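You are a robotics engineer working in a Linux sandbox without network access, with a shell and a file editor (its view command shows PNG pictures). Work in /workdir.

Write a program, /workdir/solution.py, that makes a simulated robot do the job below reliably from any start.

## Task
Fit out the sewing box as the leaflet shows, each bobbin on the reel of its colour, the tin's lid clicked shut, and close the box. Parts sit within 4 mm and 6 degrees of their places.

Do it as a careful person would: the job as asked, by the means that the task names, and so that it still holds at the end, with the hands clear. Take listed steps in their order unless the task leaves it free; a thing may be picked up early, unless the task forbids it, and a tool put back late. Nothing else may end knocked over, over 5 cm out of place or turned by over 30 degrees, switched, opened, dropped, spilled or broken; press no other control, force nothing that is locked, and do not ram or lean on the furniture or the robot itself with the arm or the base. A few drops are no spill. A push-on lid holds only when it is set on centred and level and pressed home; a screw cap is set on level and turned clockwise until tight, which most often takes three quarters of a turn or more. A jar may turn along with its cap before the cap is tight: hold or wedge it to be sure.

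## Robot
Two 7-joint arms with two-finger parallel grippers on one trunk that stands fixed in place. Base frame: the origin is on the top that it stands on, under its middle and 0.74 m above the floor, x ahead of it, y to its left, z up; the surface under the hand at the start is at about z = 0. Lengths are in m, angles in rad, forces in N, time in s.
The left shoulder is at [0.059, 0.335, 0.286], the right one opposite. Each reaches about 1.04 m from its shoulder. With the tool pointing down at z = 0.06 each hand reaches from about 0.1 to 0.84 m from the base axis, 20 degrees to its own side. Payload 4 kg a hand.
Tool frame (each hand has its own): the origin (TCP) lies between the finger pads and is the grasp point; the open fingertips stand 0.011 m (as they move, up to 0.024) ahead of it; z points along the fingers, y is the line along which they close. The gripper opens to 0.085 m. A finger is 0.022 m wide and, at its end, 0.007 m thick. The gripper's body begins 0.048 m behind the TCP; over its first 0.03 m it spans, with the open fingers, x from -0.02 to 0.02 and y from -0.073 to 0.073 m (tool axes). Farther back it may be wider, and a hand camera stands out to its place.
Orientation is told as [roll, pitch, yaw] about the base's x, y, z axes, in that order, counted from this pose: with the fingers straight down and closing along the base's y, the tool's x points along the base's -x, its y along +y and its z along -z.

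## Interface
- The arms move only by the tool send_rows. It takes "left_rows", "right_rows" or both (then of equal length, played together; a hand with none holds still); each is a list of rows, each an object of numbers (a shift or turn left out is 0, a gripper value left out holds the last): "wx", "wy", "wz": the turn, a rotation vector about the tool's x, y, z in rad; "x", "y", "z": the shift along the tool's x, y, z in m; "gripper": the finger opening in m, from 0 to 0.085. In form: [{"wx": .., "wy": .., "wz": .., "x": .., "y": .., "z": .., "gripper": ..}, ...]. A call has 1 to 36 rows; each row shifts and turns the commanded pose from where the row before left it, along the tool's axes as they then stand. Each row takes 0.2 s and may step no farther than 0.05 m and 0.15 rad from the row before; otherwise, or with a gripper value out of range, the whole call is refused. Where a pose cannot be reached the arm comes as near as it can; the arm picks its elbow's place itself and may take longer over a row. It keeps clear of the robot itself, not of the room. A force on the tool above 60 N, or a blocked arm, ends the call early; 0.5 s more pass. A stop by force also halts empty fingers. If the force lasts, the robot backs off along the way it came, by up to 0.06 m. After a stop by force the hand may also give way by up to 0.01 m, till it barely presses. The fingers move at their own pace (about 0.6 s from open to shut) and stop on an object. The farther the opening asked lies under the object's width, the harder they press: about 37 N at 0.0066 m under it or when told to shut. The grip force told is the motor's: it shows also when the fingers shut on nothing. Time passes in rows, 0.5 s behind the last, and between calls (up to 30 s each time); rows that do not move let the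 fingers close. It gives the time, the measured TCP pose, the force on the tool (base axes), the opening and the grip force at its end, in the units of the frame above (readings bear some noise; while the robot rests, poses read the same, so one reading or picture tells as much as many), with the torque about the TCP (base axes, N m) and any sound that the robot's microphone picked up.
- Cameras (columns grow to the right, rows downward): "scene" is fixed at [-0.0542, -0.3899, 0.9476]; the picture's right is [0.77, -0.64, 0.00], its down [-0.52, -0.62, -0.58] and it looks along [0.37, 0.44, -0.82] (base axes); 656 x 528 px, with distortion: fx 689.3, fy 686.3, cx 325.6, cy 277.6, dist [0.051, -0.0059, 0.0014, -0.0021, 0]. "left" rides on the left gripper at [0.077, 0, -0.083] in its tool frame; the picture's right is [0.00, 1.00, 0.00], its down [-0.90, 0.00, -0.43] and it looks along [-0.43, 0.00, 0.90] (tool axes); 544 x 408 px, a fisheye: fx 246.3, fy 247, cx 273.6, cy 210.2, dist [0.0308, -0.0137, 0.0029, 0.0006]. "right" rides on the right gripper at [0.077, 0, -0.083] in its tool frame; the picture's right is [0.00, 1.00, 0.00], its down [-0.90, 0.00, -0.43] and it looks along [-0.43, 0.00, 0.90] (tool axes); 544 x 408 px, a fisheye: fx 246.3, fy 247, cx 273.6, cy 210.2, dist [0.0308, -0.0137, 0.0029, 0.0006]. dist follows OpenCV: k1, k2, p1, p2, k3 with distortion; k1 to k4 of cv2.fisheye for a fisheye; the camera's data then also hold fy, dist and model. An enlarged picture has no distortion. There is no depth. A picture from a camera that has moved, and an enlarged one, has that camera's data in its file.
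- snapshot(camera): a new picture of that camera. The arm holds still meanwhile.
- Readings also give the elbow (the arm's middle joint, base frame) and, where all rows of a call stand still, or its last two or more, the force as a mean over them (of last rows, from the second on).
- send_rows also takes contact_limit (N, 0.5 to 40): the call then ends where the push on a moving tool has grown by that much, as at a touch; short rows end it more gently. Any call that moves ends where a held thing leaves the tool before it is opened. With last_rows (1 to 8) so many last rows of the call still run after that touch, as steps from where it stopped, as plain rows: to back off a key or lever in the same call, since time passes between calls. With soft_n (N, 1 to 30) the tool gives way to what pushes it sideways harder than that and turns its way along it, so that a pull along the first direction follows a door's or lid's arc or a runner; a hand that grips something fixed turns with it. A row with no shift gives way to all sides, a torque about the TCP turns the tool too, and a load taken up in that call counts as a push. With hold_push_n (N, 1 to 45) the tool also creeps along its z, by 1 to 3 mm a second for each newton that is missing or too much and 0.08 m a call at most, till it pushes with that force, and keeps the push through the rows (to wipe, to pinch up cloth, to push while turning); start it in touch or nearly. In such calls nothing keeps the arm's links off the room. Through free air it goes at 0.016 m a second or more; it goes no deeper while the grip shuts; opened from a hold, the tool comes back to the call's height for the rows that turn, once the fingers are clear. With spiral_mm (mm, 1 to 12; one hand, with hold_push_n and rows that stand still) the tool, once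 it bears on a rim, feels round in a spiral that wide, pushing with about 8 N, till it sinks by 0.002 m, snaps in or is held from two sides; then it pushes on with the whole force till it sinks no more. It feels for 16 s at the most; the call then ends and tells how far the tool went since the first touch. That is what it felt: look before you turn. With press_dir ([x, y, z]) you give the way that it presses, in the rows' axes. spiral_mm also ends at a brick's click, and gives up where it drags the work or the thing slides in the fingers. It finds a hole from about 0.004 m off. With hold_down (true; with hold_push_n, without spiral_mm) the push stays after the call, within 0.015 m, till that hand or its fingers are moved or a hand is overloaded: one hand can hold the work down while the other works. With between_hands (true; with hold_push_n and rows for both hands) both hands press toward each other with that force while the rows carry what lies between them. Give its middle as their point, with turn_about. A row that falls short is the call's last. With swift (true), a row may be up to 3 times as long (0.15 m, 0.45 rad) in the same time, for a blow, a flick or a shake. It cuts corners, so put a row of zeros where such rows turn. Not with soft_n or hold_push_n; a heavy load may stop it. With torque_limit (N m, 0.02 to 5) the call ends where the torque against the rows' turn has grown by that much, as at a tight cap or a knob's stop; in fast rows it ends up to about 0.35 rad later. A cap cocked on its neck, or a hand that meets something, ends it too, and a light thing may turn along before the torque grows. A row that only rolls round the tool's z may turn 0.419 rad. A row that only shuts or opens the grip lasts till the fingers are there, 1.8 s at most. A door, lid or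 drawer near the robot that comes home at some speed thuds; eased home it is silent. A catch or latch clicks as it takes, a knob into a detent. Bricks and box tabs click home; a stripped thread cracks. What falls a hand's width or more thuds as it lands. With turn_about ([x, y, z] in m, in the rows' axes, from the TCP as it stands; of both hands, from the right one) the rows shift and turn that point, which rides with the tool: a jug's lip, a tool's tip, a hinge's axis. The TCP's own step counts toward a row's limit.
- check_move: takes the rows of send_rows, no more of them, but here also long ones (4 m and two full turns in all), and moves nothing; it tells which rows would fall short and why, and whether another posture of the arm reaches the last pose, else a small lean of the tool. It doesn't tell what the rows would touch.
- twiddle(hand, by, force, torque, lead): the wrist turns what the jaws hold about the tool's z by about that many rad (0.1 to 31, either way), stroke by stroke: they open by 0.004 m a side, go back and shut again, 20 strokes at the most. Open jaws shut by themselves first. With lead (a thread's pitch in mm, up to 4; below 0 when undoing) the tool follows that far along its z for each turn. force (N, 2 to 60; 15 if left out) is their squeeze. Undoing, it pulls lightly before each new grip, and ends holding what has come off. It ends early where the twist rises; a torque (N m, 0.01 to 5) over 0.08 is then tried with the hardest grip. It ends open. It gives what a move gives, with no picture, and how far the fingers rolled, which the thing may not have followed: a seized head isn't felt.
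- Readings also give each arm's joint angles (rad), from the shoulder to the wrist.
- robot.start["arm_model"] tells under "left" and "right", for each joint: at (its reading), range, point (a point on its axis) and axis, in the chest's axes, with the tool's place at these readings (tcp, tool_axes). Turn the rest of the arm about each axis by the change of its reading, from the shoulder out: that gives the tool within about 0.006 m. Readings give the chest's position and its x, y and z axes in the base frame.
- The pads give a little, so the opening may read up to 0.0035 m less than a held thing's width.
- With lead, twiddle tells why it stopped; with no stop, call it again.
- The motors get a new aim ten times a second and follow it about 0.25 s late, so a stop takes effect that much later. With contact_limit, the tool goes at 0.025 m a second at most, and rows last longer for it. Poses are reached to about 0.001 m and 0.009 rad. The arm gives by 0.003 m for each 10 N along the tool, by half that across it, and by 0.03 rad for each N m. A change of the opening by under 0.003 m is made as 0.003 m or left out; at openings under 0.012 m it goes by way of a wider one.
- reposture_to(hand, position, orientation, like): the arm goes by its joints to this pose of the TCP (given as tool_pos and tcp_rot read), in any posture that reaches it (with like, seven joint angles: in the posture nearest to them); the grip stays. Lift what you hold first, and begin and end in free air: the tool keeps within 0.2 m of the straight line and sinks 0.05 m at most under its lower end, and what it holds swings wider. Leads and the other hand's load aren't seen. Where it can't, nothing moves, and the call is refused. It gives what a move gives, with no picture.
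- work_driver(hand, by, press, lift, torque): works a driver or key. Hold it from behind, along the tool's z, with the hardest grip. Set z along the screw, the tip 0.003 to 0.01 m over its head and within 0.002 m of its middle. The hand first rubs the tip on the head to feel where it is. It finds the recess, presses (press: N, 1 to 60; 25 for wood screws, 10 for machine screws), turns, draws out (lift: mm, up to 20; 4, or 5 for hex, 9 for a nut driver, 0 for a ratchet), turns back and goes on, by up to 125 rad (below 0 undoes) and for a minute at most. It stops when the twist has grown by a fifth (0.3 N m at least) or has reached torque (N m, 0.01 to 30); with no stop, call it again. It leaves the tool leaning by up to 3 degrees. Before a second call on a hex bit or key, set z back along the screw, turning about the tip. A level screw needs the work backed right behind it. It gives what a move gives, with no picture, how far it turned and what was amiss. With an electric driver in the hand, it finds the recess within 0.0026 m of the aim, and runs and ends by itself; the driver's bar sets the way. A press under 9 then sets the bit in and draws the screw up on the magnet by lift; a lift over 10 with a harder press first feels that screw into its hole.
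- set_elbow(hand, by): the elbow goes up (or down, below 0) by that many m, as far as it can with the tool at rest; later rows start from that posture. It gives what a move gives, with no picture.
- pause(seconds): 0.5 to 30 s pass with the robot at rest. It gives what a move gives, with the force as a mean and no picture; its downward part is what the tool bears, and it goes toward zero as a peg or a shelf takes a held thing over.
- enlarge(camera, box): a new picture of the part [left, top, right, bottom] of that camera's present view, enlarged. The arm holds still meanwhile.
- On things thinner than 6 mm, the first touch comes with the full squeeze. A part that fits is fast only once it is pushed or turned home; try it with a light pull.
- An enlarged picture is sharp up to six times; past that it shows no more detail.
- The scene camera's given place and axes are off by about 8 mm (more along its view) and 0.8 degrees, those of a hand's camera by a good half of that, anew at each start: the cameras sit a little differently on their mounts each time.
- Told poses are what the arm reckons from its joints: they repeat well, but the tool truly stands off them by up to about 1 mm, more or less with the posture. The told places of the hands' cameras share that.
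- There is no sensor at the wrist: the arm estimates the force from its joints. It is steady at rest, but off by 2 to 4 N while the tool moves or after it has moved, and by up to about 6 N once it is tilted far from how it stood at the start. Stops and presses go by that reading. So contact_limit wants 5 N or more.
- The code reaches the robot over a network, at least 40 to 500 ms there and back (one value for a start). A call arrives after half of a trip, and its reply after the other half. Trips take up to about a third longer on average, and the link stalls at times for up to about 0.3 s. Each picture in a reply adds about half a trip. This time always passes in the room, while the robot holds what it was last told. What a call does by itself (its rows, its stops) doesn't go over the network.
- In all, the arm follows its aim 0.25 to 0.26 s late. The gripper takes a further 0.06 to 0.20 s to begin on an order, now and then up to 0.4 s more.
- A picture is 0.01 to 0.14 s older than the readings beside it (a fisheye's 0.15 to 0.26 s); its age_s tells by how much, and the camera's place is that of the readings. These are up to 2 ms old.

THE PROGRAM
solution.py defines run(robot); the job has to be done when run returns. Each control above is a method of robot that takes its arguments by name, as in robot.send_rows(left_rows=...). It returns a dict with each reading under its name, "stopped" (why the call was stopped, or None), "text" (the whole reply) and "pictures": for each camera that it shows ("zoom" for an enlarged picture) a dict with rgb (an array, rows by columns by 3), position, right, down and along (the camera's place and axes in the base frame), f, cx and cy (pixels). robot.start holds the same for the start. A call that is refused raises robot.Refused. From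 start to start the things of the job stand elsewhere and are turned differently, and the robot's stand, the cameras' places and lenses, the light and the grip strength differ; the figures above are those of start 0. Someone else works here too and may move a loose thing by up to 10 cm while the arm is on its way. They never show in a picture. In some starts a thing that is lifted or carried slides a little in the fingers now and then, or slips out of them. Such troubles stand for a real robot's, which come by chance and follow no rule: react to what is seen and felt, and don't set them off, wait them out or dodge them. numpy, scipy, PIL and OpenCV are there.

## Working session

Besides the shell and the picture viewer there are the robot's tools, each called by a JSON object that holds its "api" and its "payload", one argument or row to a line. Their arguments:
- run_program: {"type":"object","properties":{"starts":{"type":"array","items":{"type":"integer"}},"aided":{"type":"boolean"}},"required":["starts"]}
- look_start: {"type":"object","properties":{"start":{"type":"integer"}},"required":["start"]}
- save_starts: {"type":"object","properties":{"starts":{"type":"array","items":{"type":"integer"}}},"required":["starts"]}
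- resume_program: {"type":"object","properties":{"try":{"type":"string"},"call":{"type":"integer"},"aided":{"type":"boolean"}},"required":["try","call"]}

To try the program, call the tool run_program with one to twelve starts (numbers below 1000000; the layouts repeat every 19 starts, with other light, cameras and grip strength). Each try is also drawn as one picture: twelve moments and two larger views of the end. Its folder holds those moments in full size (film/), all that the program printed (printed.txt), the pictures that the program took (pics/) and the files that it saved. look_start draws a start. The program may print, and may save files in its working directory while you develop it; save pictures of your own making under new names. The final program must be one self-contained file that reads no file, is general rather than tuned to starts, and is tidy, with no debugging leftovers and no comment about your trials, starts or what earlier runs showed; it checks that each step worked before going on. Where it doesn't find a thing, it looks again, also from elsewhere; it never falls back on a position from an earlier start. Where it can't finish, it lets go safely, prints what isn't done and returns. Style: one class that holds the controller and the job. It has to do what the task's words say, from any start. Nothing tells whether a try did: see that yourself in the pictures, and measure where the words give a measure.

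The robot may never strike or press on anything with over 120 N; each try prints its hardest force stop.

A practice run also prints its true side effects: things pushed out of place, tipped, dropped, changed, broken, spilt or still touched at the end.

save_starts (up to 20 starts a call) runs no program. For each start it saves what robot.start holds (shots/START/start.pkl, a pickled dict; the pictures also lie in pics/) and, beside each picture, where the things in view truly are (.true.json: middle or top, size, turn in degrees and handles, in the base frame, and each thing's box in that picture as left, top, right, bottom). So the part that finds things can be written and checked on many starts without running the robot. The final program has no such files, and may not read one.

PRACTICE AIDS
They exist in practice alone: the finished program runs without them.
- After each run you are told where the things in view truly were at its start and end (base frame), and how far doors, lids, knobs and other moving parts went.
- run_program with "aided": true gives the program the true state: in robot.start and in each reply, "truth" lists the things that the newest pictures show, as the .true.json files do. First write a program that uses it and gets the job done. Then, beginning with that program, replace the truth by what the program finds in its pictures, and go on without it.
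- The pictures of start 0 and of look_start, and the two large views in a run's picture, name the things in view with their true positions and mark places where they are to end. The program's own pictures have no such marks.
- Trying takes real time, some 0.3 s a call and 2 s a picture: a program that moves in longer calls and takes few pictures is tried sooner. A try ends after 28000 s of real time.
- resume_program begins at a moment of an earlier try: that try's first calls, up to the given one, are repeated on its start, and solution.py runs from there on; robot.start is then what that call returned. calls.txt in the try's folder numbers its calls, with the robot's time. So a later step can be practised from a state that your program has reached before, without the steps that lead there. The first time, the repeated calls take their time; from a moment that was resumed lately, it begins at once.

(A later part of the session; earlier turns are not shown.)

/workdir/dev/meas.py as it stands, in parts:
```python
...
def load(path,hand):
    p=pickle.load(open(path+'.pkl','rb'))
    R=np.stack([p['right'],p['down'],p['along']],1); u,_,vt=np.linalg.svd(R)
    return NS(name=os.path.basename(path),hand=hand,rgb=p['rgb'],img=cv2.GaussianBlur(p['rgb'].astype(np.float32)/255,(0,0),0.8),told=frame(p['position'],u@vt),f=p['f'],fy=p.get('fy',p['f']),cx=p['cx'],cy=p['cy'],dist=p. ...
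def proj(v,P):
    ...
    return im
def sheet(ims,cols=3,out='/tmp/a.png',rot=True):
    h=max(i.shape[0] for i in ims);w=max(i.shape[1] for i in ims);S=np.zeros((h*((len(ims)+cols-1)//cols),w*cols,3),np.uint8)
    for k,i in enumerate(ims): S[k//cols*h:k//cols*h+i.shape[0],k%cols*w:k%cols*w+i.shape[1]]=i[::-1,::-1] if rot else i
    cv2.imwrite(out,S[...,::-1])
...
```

```bash
cd /workdir
mkdir -p parts; cat > parts/0_head.py <<'E'
"""Fits out the sewing box as its leaflet shows and closes it.

The hand cameras are calibrated on the box, every part is found by fitting its
known outline to pictures, and each is carried to its place and checked there.
Tables are in millimetres; all else is in metres and radians.
"""
from itertools import combinations, product
from types import SimpleNamespace as Record

import cv2
import numpy as np
from numpy.linalg import inv, norm
from scipy import ndimage
from scipy.spatial.transform import Rotation

MM = 0.001
SIDE = {"left": 1, "right": -1}
DOWN = np.diag([-1.0, 1.0, -1.0])


def frame(x=0.0, y=0.0, z=0.0, roll=0.0, pitch=0.0, yaw=0.0):
    """The rigid motion with this shift and these turns about x, y and z."""
    motion = np.eye(4)
    (cr, cp, cy), (sr, sp, sy) = np.cos([roll, pitch, yaw]), np.sin([roll, pitch, yaw])
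    motion[:3] = [[cy * cp, cy * sp * sr - sy * cr, cy * sp * cr + sy * sr, x],
                  [sy * cp, sy * sp * sr + cy * cr, sy * sp * cr - cy * sr, y],
                  [-sp, cp * sr, cp * cr, z]]
    return motion


def moved(motion, points):
    return points @ motion[:3, :3].T + motion[:3, 3]


def line(start, end, step=5.0):
    """Points along a straight edge, each followed by its direction."""
    start, end = np.array(start, float), np.array(end, float)
    length = norm(end - start)
    count = max(2, round(length / step))
    along = (np.arange(count)[:, None] + 0.5) / count
    return np.hstack([(start + along * (end - start)) * MM, np.tile((end - start) / length, (count, 1))])


def loop(corners, step=5.0):
    return np.vstack([line(a, b, step) for a, b in zip(corners, corners[1:] + corners[:1])])


def rectangle(half_x, half_y, z, step=5.0):
    return loop([(-half_x, -half_y, z), (half_x, -half_y, z), (half_x, half_y, z), (-half_x, half_y, z)], step)


def circle(radius, z, x=0.0, y=0.0):
    turn = np.linspace(0, 2 * np.pi, int(16 + 1.5 * radius), endpoint=False)
    cos, sin = np.cos(turn), np.sin(turn)
    return np.stack([(x + radius * cos) * MM, (y + radius * sin) * MM, z * MM + 0 * turn, -sin, cos, 0 * turn], 1)


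def block(x0, x1, y0, y1, z0, z1):
    """A solid: middle, half sizes, and a radius that rounds it to an upright cylinder."""
    return [(x0 + x1) / 2, (y0 + y1) / 2, (z0 + z1) / 2, abs(x1 - x0) / 2, abs(y1 - y0) / 2, abs(z1 - z0) / 2, 1e4]


def drum(radius, z0, z1, x=0.0, y=0.0):
    return [x, y, (z0 + z1) / 2, radius, radius, (z1 - z0) / 2, radius]


def walls(half_x, half_y, thickness, z0, z1):
    """Four blocks around an open rectangle."""
    out_x, out_y = half_x + thickness, half_y + thickness
    return [solid for s in (-1, 1) for solid in (block(s * half_x, s * out_x, -out_y, out_y, z0, z1),
                                                 block(-out_x, out_x, s * half_y, s * out_y, z0, z1))]


def shape(solids, edges=(), flanks=()):
    """Flanks are the sides (x, y, r0, z0, r1, z1) of upright cones, whose outline depends on the eye."""
    return Record(solids=np.array(solids, float) * MM, edges=np.vstack([np.zeros((0, 6)), *edges]), flanks=flanks)


def turned(profile, rings):
    """A round shape from its profile (radius, height) and the circles that show on it."""
    steps = [(a, b) for a, b in zip(profile, profile[1:]) if b[1] > a[1]]
    return shape([drum(min(a[0], b[0]), a[1], b[1]) for a, b in steps], [circle(*ring) for ring in rings],
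                 [(0, 0, *a, *b) for a, b in steps])


def hidden(solids, points, eye):
    """Which points the solids hide from the eye."""
    start = points[:, None] - solids[:, :3]
    way = (eye - points)[:, None] + 1e-9
    half = solids[:, 3:6] - [0.15 * MM, 0.15 * MM, 0.02 * MM]
    a, b = (-half - start) / way, (half - start) / way
    speed = (way[..., :2] ** 2).sum(2)
    middle = -(start[..., :2] * way[..., :2]).sum(2) / speed
    chord = middle ** 2 - ((start[..., :2] ** 2).sum(2) - (solids[:, 6] - 0.15 * MM) ** 2) / speed
    chord = np.sqrt(np.maximum(chord, 0))
    enter = np.maximum(np.maximum(np.minimum(a, b).max(2), middle - chord), 0)
    leave = np.minimum(np.minimum(np.maximum(a, b).min(2), middle + chord), 1)
    return (leave > enter + 1e-4).any(1)


def distance(solids, points):
    """How far each point is from the nearest solid; below zero inside."""
    offset = points[:, None] - solids[:, :3]
    beyond = np.abs(offset) - solids[:, 3:6]
    flat = np.maximum(norm(np.maximum(beyond[..., :2], 0), axis=2) + np.minimum(beyond[..., :2].max(2), 0),
                      norm(offset[..., :2], axis=2) - solids[:, 6])
    up = beyond[..., 2]
    return (np.hypot(np.maximum(flat, 0), np.maximum(up, 0)) + np.minimum(np.maximum(flat, up), 0)).min(1)


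def outline(form, eye):
    """The shape's edges together with the outlines of its flanks as seen from the eye."""
    edges = [form.edges]
    for x, y, r0, z0, r1, z1 in form.flanks:
        ex, ey, ez = eye / MM - [x, y, 0]
        lean = (r0 + (r1 - r0) / (z1 - z0) * (ez - z0)) / np.hypot(ex, ey)
        for side in (-1, 1) if abs(lean) < 0.9 and z1 - z0 > 2 else ():
            turn = np.arctan2(ey, ex) + side * np.arccos(lean)
            cos, sin = np.cos(turn), np.sin(turn)
            edges.append(line((x + r0 * cos, y + r0 * sin, z0), (x + r1 * cos, y + r1 * sin, z1), 3.0))
    return np.vstack(edges)


def gripper(opening):
    """Fingers, body, wrist and camera in the tool's frame."""
    half, tip = opening / 2 / MM, fingertip(opening) / MM
    fingers = [solid for s in (-1, 1) for solid in (
        block(-11, 11, s * half, s * (half + 7.5), tip - 37.5, tip),
        block(-11, 11, s * half, s * (half + 15), tip - 37.5, tip - 24),
        block(-19, 19, s * max(half - 8, 0), s * (half + 30), -48, tip - 34),
        block(-19, 19, s * 20, s * max(half + 30, 56), -48, -30))]
    return shape(fingers + [block(-20, 20, -73, 73, -80, -48), drum(48, -360, -78),
                            block(40, 105, -45, 45, -135, -72)])


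def fingertip(opening):
    """How far the fingertips stand ahead of the tool's point."""
    return np.sqrt(0.0575 ** 2 - (opening / 2 - 0.005) ** 2) - 0.0332


E
cat > parts/1_shapes.py <<'E'
PEGS = (90, 45, 0, -45, -90)
GUIDES = ([block(8 + s * 2.9, 8 + s * 8, t * 114.2, t * 120, 8, 32) for s in (-1, 1) for t in (-1, 1)]
          + [block(-80, -74.2, t * 40 + s * 2.9, t * 40 + s * 8, 8, 32) for s in (-1, 1) for t in (-1, 1)])
BOX = shape(
    [block(-91, 91, -131, 131, 0, 8.3), *walls(80, 120, 11, 0, 22), *walls(80, 120, 5.2, 0, 32),
     *walls(80, 120, 2.2, 0, 36), *GUIDES, drum(13.5, 8, 18, -20), drum(6, 8, 20, -56)],
    [rectangle(*size, 8) for size in ((91, 131, 1.7), (91, 131, 22), (85.2, 125.2, 22), (85.2, 125.2, 32),
                                      (82.2, 122.2, 36), (80, 120, 36), (80, 120, 8.3))]
    + [circle(13.5, 20, -20), circle(9.3, 18, -20), circle(3.4, 23, -56)],
    [(-20, 0, 13.5, 8.3, 13.5, 20), (-56, 0, 6, 8.3, 6, 19)])
LID = shape(
    [block(-91, 91, -131, 131, 0, 62), block(-8, 8, -48, 48, 84, 98), drum(5, 62, 84, 0, 32), drum(5, 62, 84, 0, -32)],
    [rectangle(91, 131, 0), rectangle(91, 131, 62), rectangle(8, 48, 98)]
    + [line((x, y, 0), (x, y, 62)) for x in (-91, 91) for y in (-131, 131)])
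LONG_DIVIDER = shape(
    [block(-2.5, 2.5, -119.3, 119.3, 0, 20), block(-2.5, 2.5, -37, 37, 0, 40),
     block(-2.5, 2.5, 43, 119.3, 0, 40), block(-2.5, 2.5, -119.3, -43, 0, 40)],
    [loop([(x, y, z) for y, z in ((-119.3, 0), (-119.3, 40), (-43, 40), (-43, 20), (-37, 20), (-37, 40), (37, 40),
                                  (37, 20), (43, 20), (43, 40), (119.3, 40), (119.3, 0))], 4) for x in (-2.5, 2.5)]
    + [line((-2, y, z), (2, y, z), 1) for y, z in product((-119.3, -43, -37, 37, 43, 119.3), (40,))])
SHORT_DIVIDER = shape(
    [block(-2.5, 2.5, -48.8, 48.8, 21, 40), block(-2.5, 2.5, -48.8, 35.3, 0, 40), block(-2.5, 2.5, 41.1, 48.8, 0, 40)],
    [loop([(x, y, z) for y, z in ((-48.8, 0), (-48.8, 40), (48.8, 40), (48.8, 0), (41.1, 0), (41.1, 21), (35.3, 21),
                                  (35.3, 0))], 3) for x in (-2.5, 2.5)]
    + [line((-2, y, z), (2, y, z), 1) for y, z in product((-48.8, 48.8), (0, 40))])
RAIL = shape(
    [block(-28, 28, -118.5, 118.5, 0, 6.4), *(drum(2.75, 6, 67.5, 0, y) for y in PEGS)],
    [rectangle(28, 118.5, 0), rectangle(28, 118.5, 6.4)],
    [(0, y, *flank) for y in PEGS for flank in ((2.75, 6.4, 2.75, 63.5), (2.75, 63.5, 1.5, 67.7))])
REEL = turned([(12.9, 0), (12.9, 3.1), (12.1, 3.1), (12.1, 40.7), (12.9, 40.7), (12.9, 43.8)],
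              [(12.9, 0), (12.1, 3.1), (12.9, 40.7), (12.9, 43.8), (10.7, 43.8), (5.45, 43.8)])
BOBBIN = turned([(10.2, 0), (10.2, 1.2), (9.5, 1.2), (9.5, 10.4), (10.2, 10.4), (10.2, 11.4)],
                [(10.2, 0), (9.5, 1.2), (10.2, 11.4), (3.15, 11.4)])
NEEDLE_CASE = turned([(8.9, 0), (8.9, 51.5), (7, 55.3), (2.5, 57.5)], [(8.9, 0), (8.9, 37), (8.9, 41)])
THIMBLE = turned([(9.6, 0), (9.6, 2), (8.9, 4), (7.9, 17.5), (5.4, 21.4)], [(9.6, 0), (5.4, 21.4)])
CUSHION = turned([(23.8, 0), (23.8, 12), (23, 12), (23, 22), (20, 29), (14, 34), (6, 37)], [(23.8, 0), (23.8, 12)])
TIN = turned([(23.5, 0), (23.5, 21), (21.5, 21), (21.5, 27)], [(23.5, 0), (23.5, 21), (21.5, 27)])
TIN_LID = turned([(24.7, 0), (24.7, 12)], [(24.7, 0), (24.3, 12), (19.1, 12)])


E
cat > parts/3_see.py <<'E'
    # Pictures

    def make_view(self, hand, picture):
        axes = np.stack([picture["right"], picture["down"], picture["along"]], 1)
        told = frame(*picture["position"])
        told[:3, :3] = Rotation.from_matrix(axes).as_matrix()
        return Record(hand=hand, told=told, f=picture["f"], centre=np.array([picture["cx"], picture["cy"]]),
                      image=cv2.GaussianBlur(picture["rgb"].astype(np.float32) / 255, (0, 0), 0.8),
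                      tool=told @ inv(self.mount[hand]), opening=self.opening(hand))

    def camera(self, view):
        return view.told @ self.correction[view.hand]

    @staticmethod
    def project(view, points):
        """Pixels of points given in the camera's frame, and which of them lie in the picture."""
        pixels = view.f * points[..., :2] / np.maximum(points[..., 2:], 0.01) + view.centre
        height, width = view.image.shape[:2]
        inside = (points[..., 2] > 0.02) & (pixels > 3).all(-1) & (pixels < [width - 4, height - 4]).all(-1)
        return pixels, inside

    def visible_edges(self, view, form, pose, others=()):
        """The edge points of a shape that neither it, the fingers nor the other things hide."""
        camera = self.camera(view)
        eye = camera[:3, 3]
        edges = outline(form, moved(inv(pose), eye))
        edges = edges[self.project(view, moved(inv(camera) @ pose, edges[:, :3]))[1]]
        fingers = gripper(view.opening).solids[:-1]
        for solids, place in [(form.solids, pose), (fingers, view.tool), *((o.shape.solids, o.pose) for o in others)]:
            edges = edges[~hidden(solids, moved(inv(place) @ pose, edges[:, :3]), moved(inv(place), eye))]
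        return edges

    @staticmethod
    def edge_peaks(view, pixels, normals, reach):
        """Offsets and weights of the colour edges along each normal; a change of hue counts most."""
        steps = np.arange(-reach - 2, reach + 2.01, 0.5)
        samples = (pixels[:, None] + normals[:, None] * steps[:, None]).astype(np.float32)
        along = (normals[:, None, ::-1] * [-1, 1]).astype(np.float32)
        profile = sum(cv2.remap(view.image, samples + k * along, None, cv2.INTER_CUBIC,
                                borderMode=cv2.BORDER_REPLICATE) for k in (-2, 0, 2)) / 3
        slope = np.gradient(profile, 0.5, axis=1)
        colour = ndimage.gaussian_filter1d(profile, 8, axis=1) + 0.03
        level = norm(colour, axis=2)
        shade = (slope * colour).sum(2) / level
        strength = np.sqrt(shade ** 2 + 9 * np.maximum((slope ** 2).sum(2) - shade ** 2, 0)) / level
        before, here, after = strength[:, :-2], strength[:, 1:-1], strength[:, 2:]
        peak = (here > before) & (here >= after)
        shift = np.where(peak, 0.25 * (before - after) / np.minimum(before - 2 * here + after, -1e-9), 0)
        return steps[1:-1] + shift, np.where(peak, here ** 2 / (here ** 2 + 0.03 ** 2), 0)

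    def align(self, views, form, chain, spread, reaches, others=()):
        """Fits a shape's edges to pictures.

        chain(values, view) gives the shape's pose in that view's camera; the values are expected within
        spread of zero. Returns them and, for each view, the share of the edge points that found an edge.
        """
        spread = np.array(spread, float)
        values, support = np.zeros(len(spread)), np.zeros(len(views))
        for reach in reaches:
            rows = []
            for index, view in enumerate(views):
                local = chain(values * spread, view)
                edges = self.visible_edges(view, form, self.camera(view) @ local, others)
                if len(edges) < 8:
                    continue
                points = edges[:, :3]
                pixels = self.project(view, moved(local, points))[0]
                along = self.project(view, moved(local, points + 1e-5 * edges[:, 3:]))[0] - pixels
                normals = along[:, ::-1] * [1, -1] / (norm(along, axis=1, keepdims=True) + 1e-12)
                slopes = [((self.project(view, moved(chain((values + step) * spread, view), points))[0] - pixels)
                           * normals).sum(1) / 1e-3 for step in 1e-3 * np.eye(len(spread))]
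                rows.append((np.stack(slopes, 1), *self.edge_peaks(view, pixels, normals, reach),
                             np.full(len(points), index)))
            if not rows:
                break
            slopes, offsets, weights, owner = map(np.concatenate, zip(*rows))
            step = np.zeros(len(spread))
            for blur in np.geomspace(0.7 * reach, 0.9, 12):
                pull = weights * np.exp(-0.5 * ((offsets - (slopes @ step)[:, None]) / blur) ** 2)
                total = pull.sum(1)
                trust, target = total / (total + 0.1), (pull * offsets).sum(1) / (total + 1e-12)
                step = np.linalg.solve(slopes.T @ (slopes * trust[:, None]) + np.eye(len(spread)),
                                       slopes.T @ (trust * target) - values)
            values += step
            with np.errstate(invalid="ignore"):
                support = np.bincount(owner, pull.max(1), len(views)) / np.bincount(owner, minlength=len(views))
        return values * spread, support

E
cat > dev/off.py <<'E'
"""offline harness: builds the class from parts and loads saved survey pictures"""
import pickle,glob,json,os,sys,time
import numpy as np, cv2
W='/workdir/'
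def source():
    s=''
    for f in sorted(glob.glob(W+'parts/*.py')):
        t=open(f).read()
        if os.path.basename(f).startswith('3_') and 'class SewingBox' not in s: s+='class SewingBox:\n'
        s+=t
    return s
exec(compile(source(),'core','exec'))
MOUNT=frame(0.077,0,-0.083); c,s_=0.9022,0.4314; MOUNT[:3,:3]=Rotation.from_matrix(np.array([[0,1,0],[-c,0,-s_],[-s_,0,c]]).T).as_matrix()
def blank():
    b=SewingBox.__new__(SewingBox); b.mount={h:MOUNT for h in SIDE}; b.correction={h:np.eye(4) for h in SIDE}; b.opening=lambda h:0.085; return b
def loadv(b,path,hand=None):
    p=pickle.load(open(path,'rb')); n=os.path.basename(path)[:-4]; v=b.make_view(hand or ('left' if n[0]=='l' else 'right'),p); v.name=n; v.rgb=p['rgb']; return v
def survey(b,run): return [loadv(b,f) for f in sorted(glob.glob(W+f'runs/{run}/[lr][0-9][ab].pkl'))]
def truth(n):
    out={}
    for f in glob.glob(W+f'shots/{n%19}/pics/*.true.json'):
        t=json.load(open(f)); 
        for o in (t if isinstance(t,list) else t.get('things',t)): out[(o['name'],tuple(o['middle']))]=o
    return list(out.values())
def overlay(b,v,items,crop=None,size=400):
    im=v.rgb if hasattr(v,'rgb') else (v.image*255).astype(np.uint8); pts=[]
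    for form,pose,others in items:
        e=b.visible_edges(v,form,pose,others); pts.append(b.project(v,moved(inv(b.camera(v))@pose,e[:,:3]))[0])
    pts=np.vstack(pts)
    if crop and len(pts): lo,hi=pts.min(0)-crop,pts.max(0)+crop
    else: lo,hi=np.zeros(2),np.array(im.shape[1::-1],float)
    s=size/max(hi-lo); o=cv2.warpAffine(im,np.array([[s,0,-lo[0]*s],[0,s,-lo[1]*s]]),(size,size),flags=cv2.INTER_CUBIC)
    o=np.clip(o*(200/max(np.percentile(o,95),60)),0,255).astype(np.uint8)
    for u in (pts-lo)*s: cv2.circle(o,(int(u[0]*16),int(u[1]*16)),12,(0,255,255),-1,cv2.LINE_AA,4)
    return np.ascontiguousarray(o[::-1,::-1])
def label(im,t): cv2.putText(im,t,(3,13),cv2.FONT_HERSHEY_SIMPLEX,0.42,(255,255,0),1,cv2.LINE_AA); return im
def sheet(ims,cols=4,out='/tmp/a.png'):
    h=max(i.shape[0] for i in ims);w=max(i.shape[1] for i in ims);S=np.zeros((h*((len(ims)+cols-1)//cols),w*cols,3),np.uint8)
    for k,i in enumerate(ims): S[k//cols*h:k//cols*h+i.shape[0],k%cols*w:k%cols*w+i.shape[1]]=i
    cv2.imwrite(out,S[...,::-1])
E
head -c 500 shots/4/pics/000_scene.true.json; cat > dev/t1.py <<'E'
from off import *
for n in (4,10,11,12):
    b=blank(); V=survey(b,f'007_start{n}'); T=truth(n); t=[o for o in T if o['name']=='sewing box'][0]
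    box=frame(*t['middle'][:2],0,0,0,np.radians([v for k,v in t.items() if 'turn' in k][0]+90))
    for h in SIDE:
        U=[v for v in V if v.hand==h and len(b.visible_edges(v,BOX,box))>150]; t0=time.time()
        x,s=b.align(U,BOX,lambda x,v:inv(v.told@frame(*x[:6]))@box@frame(x[6],x[7],0,0,0,x[8]),[.004]*3+[.01]*3+[.001,.001,.01],(14,8,4,3,2))
        print(n,h,np.round(x*1000,1),np.round(s,2),round(time.time()-t0,1)); b.correction[h]=frame(*x[:6])
    pickle.dump(b.correction,open(f'cal{n}.pkl','wb'))
E
cd dev; python3 t1.py
```

```text
{"time_s": 0.0, "things": [{"name": "sewing box", "centre": [0.285, 0.185, 0.018], "size": [0.262, 0.182, 0.036], "yaw": -90.0, "tilt": 0, "foot_top_z": [0.0, 0.036], "box": [140, 254, 308, 406]}, {"name": "long divider", "centre": [0.455, 0.418, 0.026], "size": [0.239, 0.005, 0.04], "yaw": -79.0, "tilt": 0, "foot_top_z": [0.006, 0.046], "box": [12, 271, 126, 361]}, {"name": "short divider", "centre": [0.422, 0.412, 0.026], "size": [0.098, 0.005, 0.04], "yaw": -79.0, "tilt": 0, "foot_top_z": [0.Traceback (most recent call last):
  File "/workdir/dev/t1.py", line 3, in <module>
    b=blank(); V=survey(b,f'007_start{n}'); T=truth(n); t=[o for o in T if o['name']=='sewing box'][0]
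                                              ~~~~~^^^
  File "/workdir/dev/off.py", line 23, in truth
    for o in (t if isinstance(t,list) else t.get('things',t)): out[(o['name'],tuple(o['middle']))]=o
                                                                                    ~^^^^^^^^^^
KeyError: 'middle'
```

```bash
cd /workdir/dev; sed -i "s/'middle'/'centre'/g" off.py t1.py; sed -i "s/\[v for k,v in t.items() if 'turn' in k\]\[0\]/t['yaw']/" t1.py; python3 t1.py; python3 -c "
from off import *
print({o['name']:o['size'] for o in truth(4)})"
```

```text
4 left [ 4.2  5.6 -3.  11.5 -4.  -3.7 -0.   0.   1.8] [0.83 0.75 0.85 0.79 0.78 0.81 0.79 0.82 0.84 0.83 0.8 ] 0.6
4 right [ 2.6  2.8 -0.3 -0.4  2.9  0.9  1.1 -1.2 -1.6] [0.78 0.78 0.79 0.8  0.79 0.8  0.81 0.72 0.79 0.78] 0.6
10 left [-0.7  1.   4.5 -0.5 -6.2  9.6  0.6 -1.1 -5.1] [0.85 0.84 0.77 0.78 0.85 0.82 0.82 0.85 0.79 0.77] 0.7
10 right [-1.2  2.4  0.   2.   2.4  1.7  0.1 -1.7 -3.9] [0.83 0.87 0.85 0.76 0.75 0.78 0.82 0.77 0.77 0.78] 0.6
11 left [ 2.1 -0.6 -3.1  1.8 -5.7  1.6 -0.5  0.5 -2.3] [0.81 0.74 0.77 0.72 0.73 0.78 0.74 0.84 0.87 0.8  0.75] 0.5
11 right [-1.2 -0.2 -2.3  0.9  1.7 -1.  -0.1 -1.8 -2.1] [0.71 0.74 0.74 0.69 0.73 0.79 0.71 0.61 0.68] 0.5
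12 left [-1.3  2.5  2.6 -1.   0.6 10.6 -0.7  0.  -0.4] [0.83 0.76 0.82 0.8  0.78 0.84 0.79 0.83 0.85 0.81 0.8 ] 0.5
12 right [  6.2   3.4 -12.4   0.   -2.1  -4.9   0.7   0.5   1.7] [0.72 0.65 0.72 0.62 0.72 0.64 0.74 0.73 0.76 0.78] 0.5
{'sewing box': [0.262, 0.182, 0.036], 'long divider': [0.239, 0.005, 0.04], 'short divider': [0.098, 0.005, 0.04], 'peg rail': [0.237, 0.056, 0.068], 'cotton reel': [0.026, 0.026, 0.044], 'full bobbin': [0.02, 0.02, 0.012], 'felt pincushion': [0.048, 0.048, 0.037]}
```

```bash
cd /workdir/dev; cat > t2.py <<'E'
from off import *
import warnings; warnings.simplefilter('ignore')
def sample(b,V,P):
    out=[]
    for v in V:
        uv,ok=b.project(v,moved(inv(b.camera(v)),P)); ij=np.clip(np.round(uv).astype(int),0,543)
        c=v.image[ij[:,1],ij[:,0]].copy(); c[~ok]=np.nan; out.append(c)
    return np.array(out)
ims=[]
for n in (4,10,11,12):
    b=blank(); V=survey(b,f'007_start{n}'); b.correction=pickle.load(open(f'cal{n}.pkl','rb'))
    X,Y=np.meshgrid(np.arange(0.72,-0.08,-0.0016),np.arange(0.85,-0.55,-0.0016),indexing='ij')
    P=np.stack([X.ravel(),Y.ravel(),0*X.ravel()+0.012],1); C=sample(b,V,P)
    mid=(abs(P[:,0]-0.3)<0.25)&(abs(P[:,1])<0.3)
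    white={h:np.nanmedian(C[[v.hand==h for v in V]][:,mid].reshape(-1,3),0) for h in SIDE}; print(n,white)
    C=C/np.array([white[v.hand] for v in V])[:,None]
    m=np.nan_to_num(np.nanmedian(C,0)).reshape(*X.shape,3); ims.append(np.clip(m*190,0,255).astype(np.uint8))
    pickle.dump(white,open(f'white{n}.pkl','wb'))
sheet(ims,2)
E
python3 t2.py
```

```text
4 {'left': array([0.46343535, 0.437994  , 0.37176257], dtype=float32), 'right': array([0.5339124 , 0.49729332, 0.42233998], dtype=float32)}
10 {'left': array([0.43409824, 0.41439065, 0.3575533 ], dtype=float32), 'right': array([0.4486128 , 0.4136009 , 0.35431495], dtype=float32)}
11 {'left': array([0.45991004, 0.44122458, 0.39343867], dtype=float32), 'right': array([0.5317766, 0.4806221, 0.4166896], dtype=float32)}
12 {'left': array([0.46551463, 0.41853327, 0.3482472 ], dtype=float32), 'right': array([0.4424545 , 0.41105586, 0.36060593], dtype=float32)}
```

View /tmp/a.png

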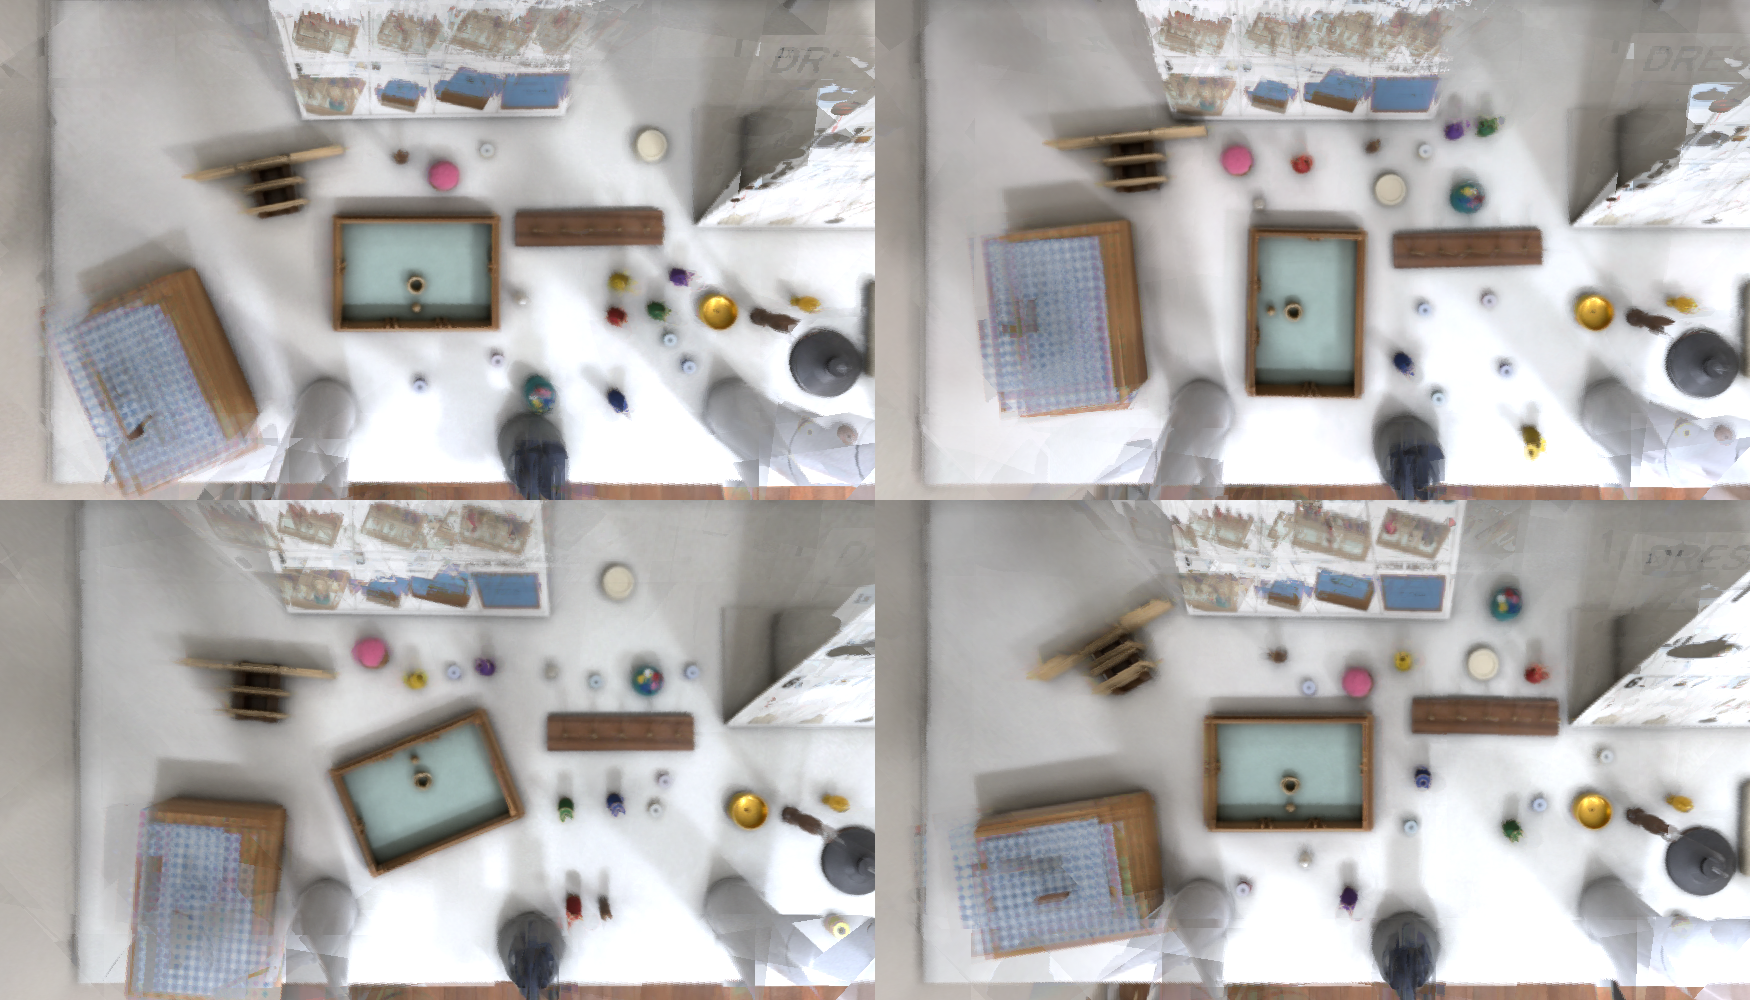

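```bash
cd /workdir/dev; cat > gt.py <<'E'
from off import *
EX={4:dict(needle=(0.469,0.208),tinlid=(0.488,-0.192),thimble=(0.243,0.016),tin=(0.091,-0.012)),10:dict(needle=(0.486,0.053),tinlid=(0.418,0.026),thimble=(0.395,0.236),tin=(0.406,-0.096)),
11:dict(needle=(0.072,-0.118),tinlid=(0.589,-0.137),thimble=(0.446,-0.032),tin=(0.430,-0.185)),12:dict(needle=(0.472,0.207),tinlid=(0.459,-0.123),thimble=(0.147,0.162),tin=(0.555,-0.160))}
RE={4:[(.214,-.135),(.27,-.14),(.223,-.2),(.08,-.136),(.278,-.235)],10:[(.457,.168),(.022,-.199),(.516,-.126),(.142,.007),(.511,-.076)],11:[(.068,-.068),(.431,.185),(.228,-.056),(.235,-.134),(.452,.071)],12:[(.44,-.205),(.46,.005),(.193,-.168),(.276,-.026),(.084,.092)]}
BO={4:[(.141,.055),(.48,.072),(.175,-.222),(.132,-.253),(.1,.18)],10:[(.24,-.132),(.479,-.03),(.083,-.05),(.225,-.029),(.126,-.159)],11:[(.269,-.215),(.222,-.2),(.429,-.105),(.444,-.26),(.444,.123)],12:[(.096,.262),(.309,-.321),(.196,-.007),(.231,-.214),(.421,.156)]}
CU={4:(.438,.141),10:(.464,.27),11:(.475,.254),12:(.428,.078)}
COL='red yellow green blue purple'.split()
def gt(n):
    d=dict(EX[n]);d['cushion']=CU[n]
    for c,r,o in zip(COL,RE[n],BO[n]): d[c+' reel']=r;d[c+' bobbin']=o
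    return d
FORM=dict(needle=NEEDLE_CASE,tinlid=TIN_LID,thimble=THIMBLE,tin=TIN,cushion=CUSHION,reel=REEL,bobbin=BOBBIN)
def setup(n):
    b=blank(); V=survey(b,f'007_start{n}'); b.correction=pickle.load(open(f'cal{n}.pkl','rb')); b.white=pickle.load(open(f'white{n}.pkl','rb')); return b,V
E
cat > t3.py <<'E'
from gt import *
S={};ims=[]
PR=dict(needle=[(8.9,20),(0,57)],tinlid=[(24.7,6),(8,12)],thimble=[(8.5,10),(0,21)],tin=[(23.5,10),(0,25)],cushion=[(23.8,6),(8,36)],reel=[(12.1,22),(8,43.8)],bobbin=[(9.5,5),(6.5,11.4)])
for n in EX:
    b,V=setup(n)
    for name,xy in gt(n).items():
        k=name.split()[-1];form=FORM[k];pose=frame(*xy);U=[v for v in V if len(b.visible_edges(v,form,pose))>30]
        x,s=b.align(U,form,lambda x,v:inv(b.camera(v))@pose@frame(*x),[.003]*2,(6,3,2));pose=pose@frame(*x)
        for j,(r,z) in enumerate(PR[k]):
            C=[]
            for v in U:
                d=b.camera(v)[:3,3]-pose[:3,3];h=np.hypot(*d[:2])
                if j==0 and h/d[2]<0.45: continue
                uv,ok=b.project(v,moved(inv(b.camera(v))@pose,np.array([[r*d[0]/h,r*d[1]/h,z]])*MM))
                if ok[0]: l=np.log((v.image[int(uv[0,1]+.5),int(uv[0,0]+.5)]+.02)/(b.white[v.hand]+.02));C.append([l.mean(),l[0]-l[1],l[1]-l[2]])
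            if C: S.setdefault((name,j),[]).append(np.median(C,0))
        S.setdefault((name,'s'),[]).append([np.median(s),x[0]*1000,x[1]*1000])
        if n==11 and k not in('reel',):
            v=U[int(np.argmax([np.hypot(*(b.camera(v)[:2,3]-xy))*(si>0.3) for v,si in zip(U,s)]))];ims.append(label(overlay(b,v,[(form,pose,[])],12,260),name))
for k,v in S.items(): print(k,' | '.join(' '.join(f'{a:5.2f}' for a in r) for r in v))
sheet(ims,5)
E
python3 t3.py
```

```text
('needle', 0) -1.01  0.22  0.15 | -1.03  0.20  0.13 | -1.14  0.14  0.10 | -1.02  0.19  0.11
('needle', 1) -0.79  0.28  0.21 | -0.91  0.27  0.19 | -0.54  0.16  0.07 | -0.81  0.28  0.21
('needle', 's')  0.74 -2.30  0.85 |  0.69 -1.34  1.34 |  0.61 -2.34  2.02 |  0.69 -3.12 -2.42
('tinlid', 0) -0.32  0.03  0.09 | -0.44  0.05  0.10 | -0.18  0.02  0.07 | -0.40  0.04  0.10
('tinlid', 1)  0.11  0.03  0.10 | -0.00  0.04  0.09 |  0.02  0.03  0.10 |  0.09  0.04  0.09
('tinlid', 's')  0.59  0.76  0.85 |  0.59 -0.59 -0.43 |  0.49  1.61 -1.24 |  0.53  0.93  3.32
('thimble', 0) -0.29  0.05  0.07 | -0.33  0.05  0.06 | -0.34  0.03  0.06 | -0.24  0.05  0.07
('thimble', 1)  0.05  0.00  0.01 | -0.30  0.04  0.06 | -0.22  0.02  0.06 |  0.21  0.00  0.00
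('thimble', 's')  0.61 -1.40  1.17 |  0.56  0.14  0.93 |  0.47 -0.03 -0.73 |  0.71 -4.39  0.18
('tin', 0) -1.09 -0.55 -0.00 | -0.94 -0.44 -0.03 | -0.96 -0.60 -0.04 | -0.79 -0.55 -0.04
('tin', 1) -0.65 -0.39 -0.07 | -0.77 -0.60 -0.06 | -0.70 -0.59 -0.05 | -0.87 -0.45 -0.04
('tin', 's')  0.70 -0.84 -0.81 |  0.69 -2.22 -0.79 |  0.68  1.08 -0.22 |  0.68 -0.90  1.21
('cushion', 0) -0.79  0.27  0.26 | -0.70  0.25  0.28 | -0.82  0.23  0.23 | -0.94  0.25  0.24
('cushion', 1) -0.32  0.63 -0.28 | -0.33  0.64 -0.28 | -0.30  0.63 -0.28 | -0.35  0.63 -0.28
('cushion', 's')  0.76  1.37 -0.50 |  0.74 -0.70  1.06 |  0.64 -0.23  2.12 |  0.75  0.82  0.16
('red reel', 0) -1.45  0.95  0.02 | -1.05  0.90 -0.08 | -1.40  0.84 -0.01 | -0.97  0.95 -0.07
('red reel', 1) -0.74  0.72  0.10 | -0.74  0.82  0.09 | -0.55  0.82  0.07 | -0.66  0.68  0.14
('red reel', 's')  0.75  0.27 -0.36 |  0.73 -0.39 -0.12 |  0.68  0.86  0.48 |  0.69  0.28  0.25
('red bobbin', 0) -1.25  0.55 -0.00 | -0.60  0.16 -0.01 | -0.59  0.13 -0.03 | -1.04  0.41 -0.02
('red bobbin', 1)  0.08  0.01 -0.09 |  0.06  0.01 -0.09 | -0.00  0.01 -0.08 |  0.08 -0.00 -0.09
('red bobbin', 's')  0.68  0.79 -1.02 |  0.61 -1.54 -0.97 |  0.56  0.23  0.96 |  0.64  0.19  0.06
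('yellow reel', 0) -1.01  0.18  1.10 | -0.99  0.18  0.87 | -0.72  0.17  1.00 | -0.72  0.18  1.05
('yellow reel', 1) -0.28  0.15  0.73 | -0.06  0.12  0.56 | -0.25  0.16  0.75 | -0.39  0.16  0.77
('yellow reel', 's')  0.72  0.23 -0.77 |  0.81 -1.31 -1.89 |  0.61  0.23  0.99 |  0.64  0.24 -0.19
('yellow bobbin', 0) -0.33  0.09  0.26 | -0.39  0.07  0.18 | -0.65  0.09  0.23 | -0.66  0.10  0.31
('yellow bobbin', 1) -0.01 -0.01 -0.00 |  0.01 -0.01 -0.01 |  0.06 -0.02 -0.02 |  0.08 -0.02 -0.02
('yellow bobbin', 's')  0.62  0.30 -0.79 |  0.60 -0.17 -0.28 |  0.54  1.03  0.91 |  0.61  0.65 -0.17
('green reel', 0) -1.31 -0.47  0.35 | -1.19 -0.51  0.33 | -1.36 -0.51  0.37 | -1.45 -0.46  0.38
('green reel', 1) -0.74 -0.29  0.35 | -0.70 -0.26  0.37 | -0.62 -0.37  0.36 | -0.66 -0.41  0.36
('green reel', 's')  0.75  0.61 -1.20 |  0.71  0.50  0.06 |  0.65  0.59  1.18 |  0.69  0.68 -0.03
('green bobbin', 0) -1.18 -0.24  0.20 | -0.72 -0.10  0.04 | -0.37 -0.10  0.01 | -1.16 -0.16  0.11
('green bobbin', 1)  0.06 -0.07 -0.07 |  0.13 -0.08 -0.07 | -0.06 -0.08 -0.05 |  0.04 -0.08 -0.07
('green bobbin', 's')  0.71  1.07 -0.25 |  0.67 -1.41 -1.18 |  0.59  0.66  1.39 |  0.69  0.31  0.03
('blue reel', 0) -1.21 -0.20 -0.47 | -1.39 -0.20 -0.48 | -1.23 -0.26 -0.52 | -1.42 -0.20 -0.53
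('blue reel', 1) -0.41 -0.14 -0.48 | -0.63 -0.12 -0.44 | -0.57 -0.06 -0.39 | -0.62 -0.18 -0.49
('blue reel', 's')  0.75  0.40 -0.47 |  0.70 -1.68 -0.55 |  0.65  0.94  1.10 |  0.66  0.72  0.87
('blue bobbin', 0) -1.02 -0.09 -0.28 | -0.90 -0.07 -0.23 | -0.41 -0.04 -0.10 | -1.19 -0.09 -0.27
('blue bobbin', 1)  0.07 -0.06 -0.11 |  0.07 -0.06 -0.12 | -0.04 -0.06 -0.11 |  0.07 -0.06 -0.11
('blue bobbin', 's')  0.70  0.19 -0.31 |  0.71 -1.16 -0.40 |  0.71  0.85  1.80 |  0.68  1.18  0.39
('purple reel', 0) -1.12  0.29 -0.61 | -0.86  0.30 -0.65 | -1.04  0.31 -0.66 | -1.26  0.33 -0.55
('purple reel', 1) -0.44  0.28 -0.41 | -0.47  0.24 -0.33 | -0.62  0.25 -0.31 | -0.46  0.31 -0.54
('purple reel', 's')  0.68  0.33 -0.52 |  0.68  0.16 -0.96 |  0.62  1.13  1.11 |  0.72  0.36  0.00
('purple bobbin', 0) -1.09  0.14 -0.29 | -0.84  0.07 -0.18 | -0.41  0.02 -0.13 | -0.68  0.11 -0.26
('purple bobbin', 1)  0.06 -0.04 -0.12 |  0.11 -0.04 -0.13 | -0.05 -0.04 -0.12 |  0.00 -0.03 -0.13
('purple bobbin', 's')  0.67  1.17 -1.10 |  0.67 -0.55 -1.11 |  0.61  0.69  1.49 |  0.68 -0.15  0.32
```

View /tmp/a.png

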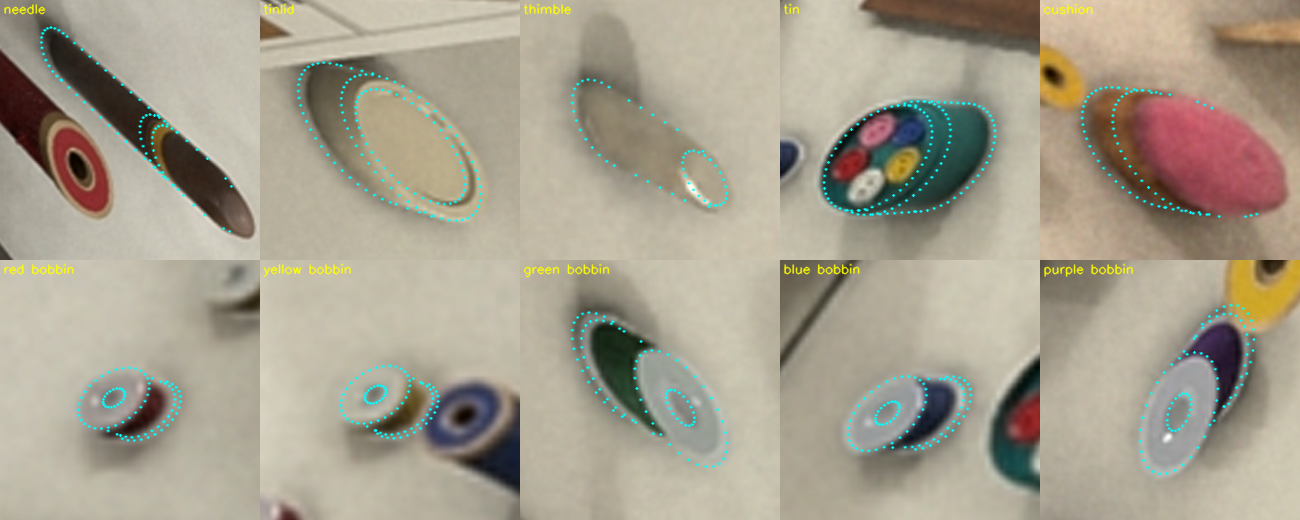

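```bash
cd /workdir/dev; cat > t4.py <<'E'
from off import *
b=blank(); X=np.load('x3.npy')
def sm(v): T=frame(*v[:3]);T[:3,:3]=Rotation.from_rotvec(v[3:6]).as_matrix();return T
b.correction=dict(right=sm(X[:6]),left=sm(X[6:12])); pickle.dump(b.correction,open('cal0.pkl','wb'))
V=[loadv(b,W+f'runs/006_start0/{n}.pkl','left') for n in 'E0z E0_0 E1z E1_0 E2z E2_0'.split()]
pose=frame(0.1435,0.506,0,0,0,np.radians(-10.2+90))
body=shape(LID.solids/MM,[rectangle(91,131,0),rectangle(91,131,62)]+[line((x,y,0),(x,y,62)) for x in (-91,91) for y in (-131,131)])
x,s=b.align(V,body,lambda x,v:inv(b.camera(v))@pose@frame(x[0],x[1],0,0,0,x[2]),[.004,.004,.02],(14,8,4));print(x,s);pose=pose@frame(x[0],x[1],0,0,0,x[2]); pickle.dump(pose,open('lid0.pkl','wb'))
ims=[overlay(b,v,[(LID,pose,[])],None,544) for v in V]
sheet(ims,3)
E
python3 t4.py
```

```text
[ 0.00034802 -0.00088475  0.00287648] [0.81363393 0.68564773 0.77868484 0.27901935 0.66514212 0.20026138]
```

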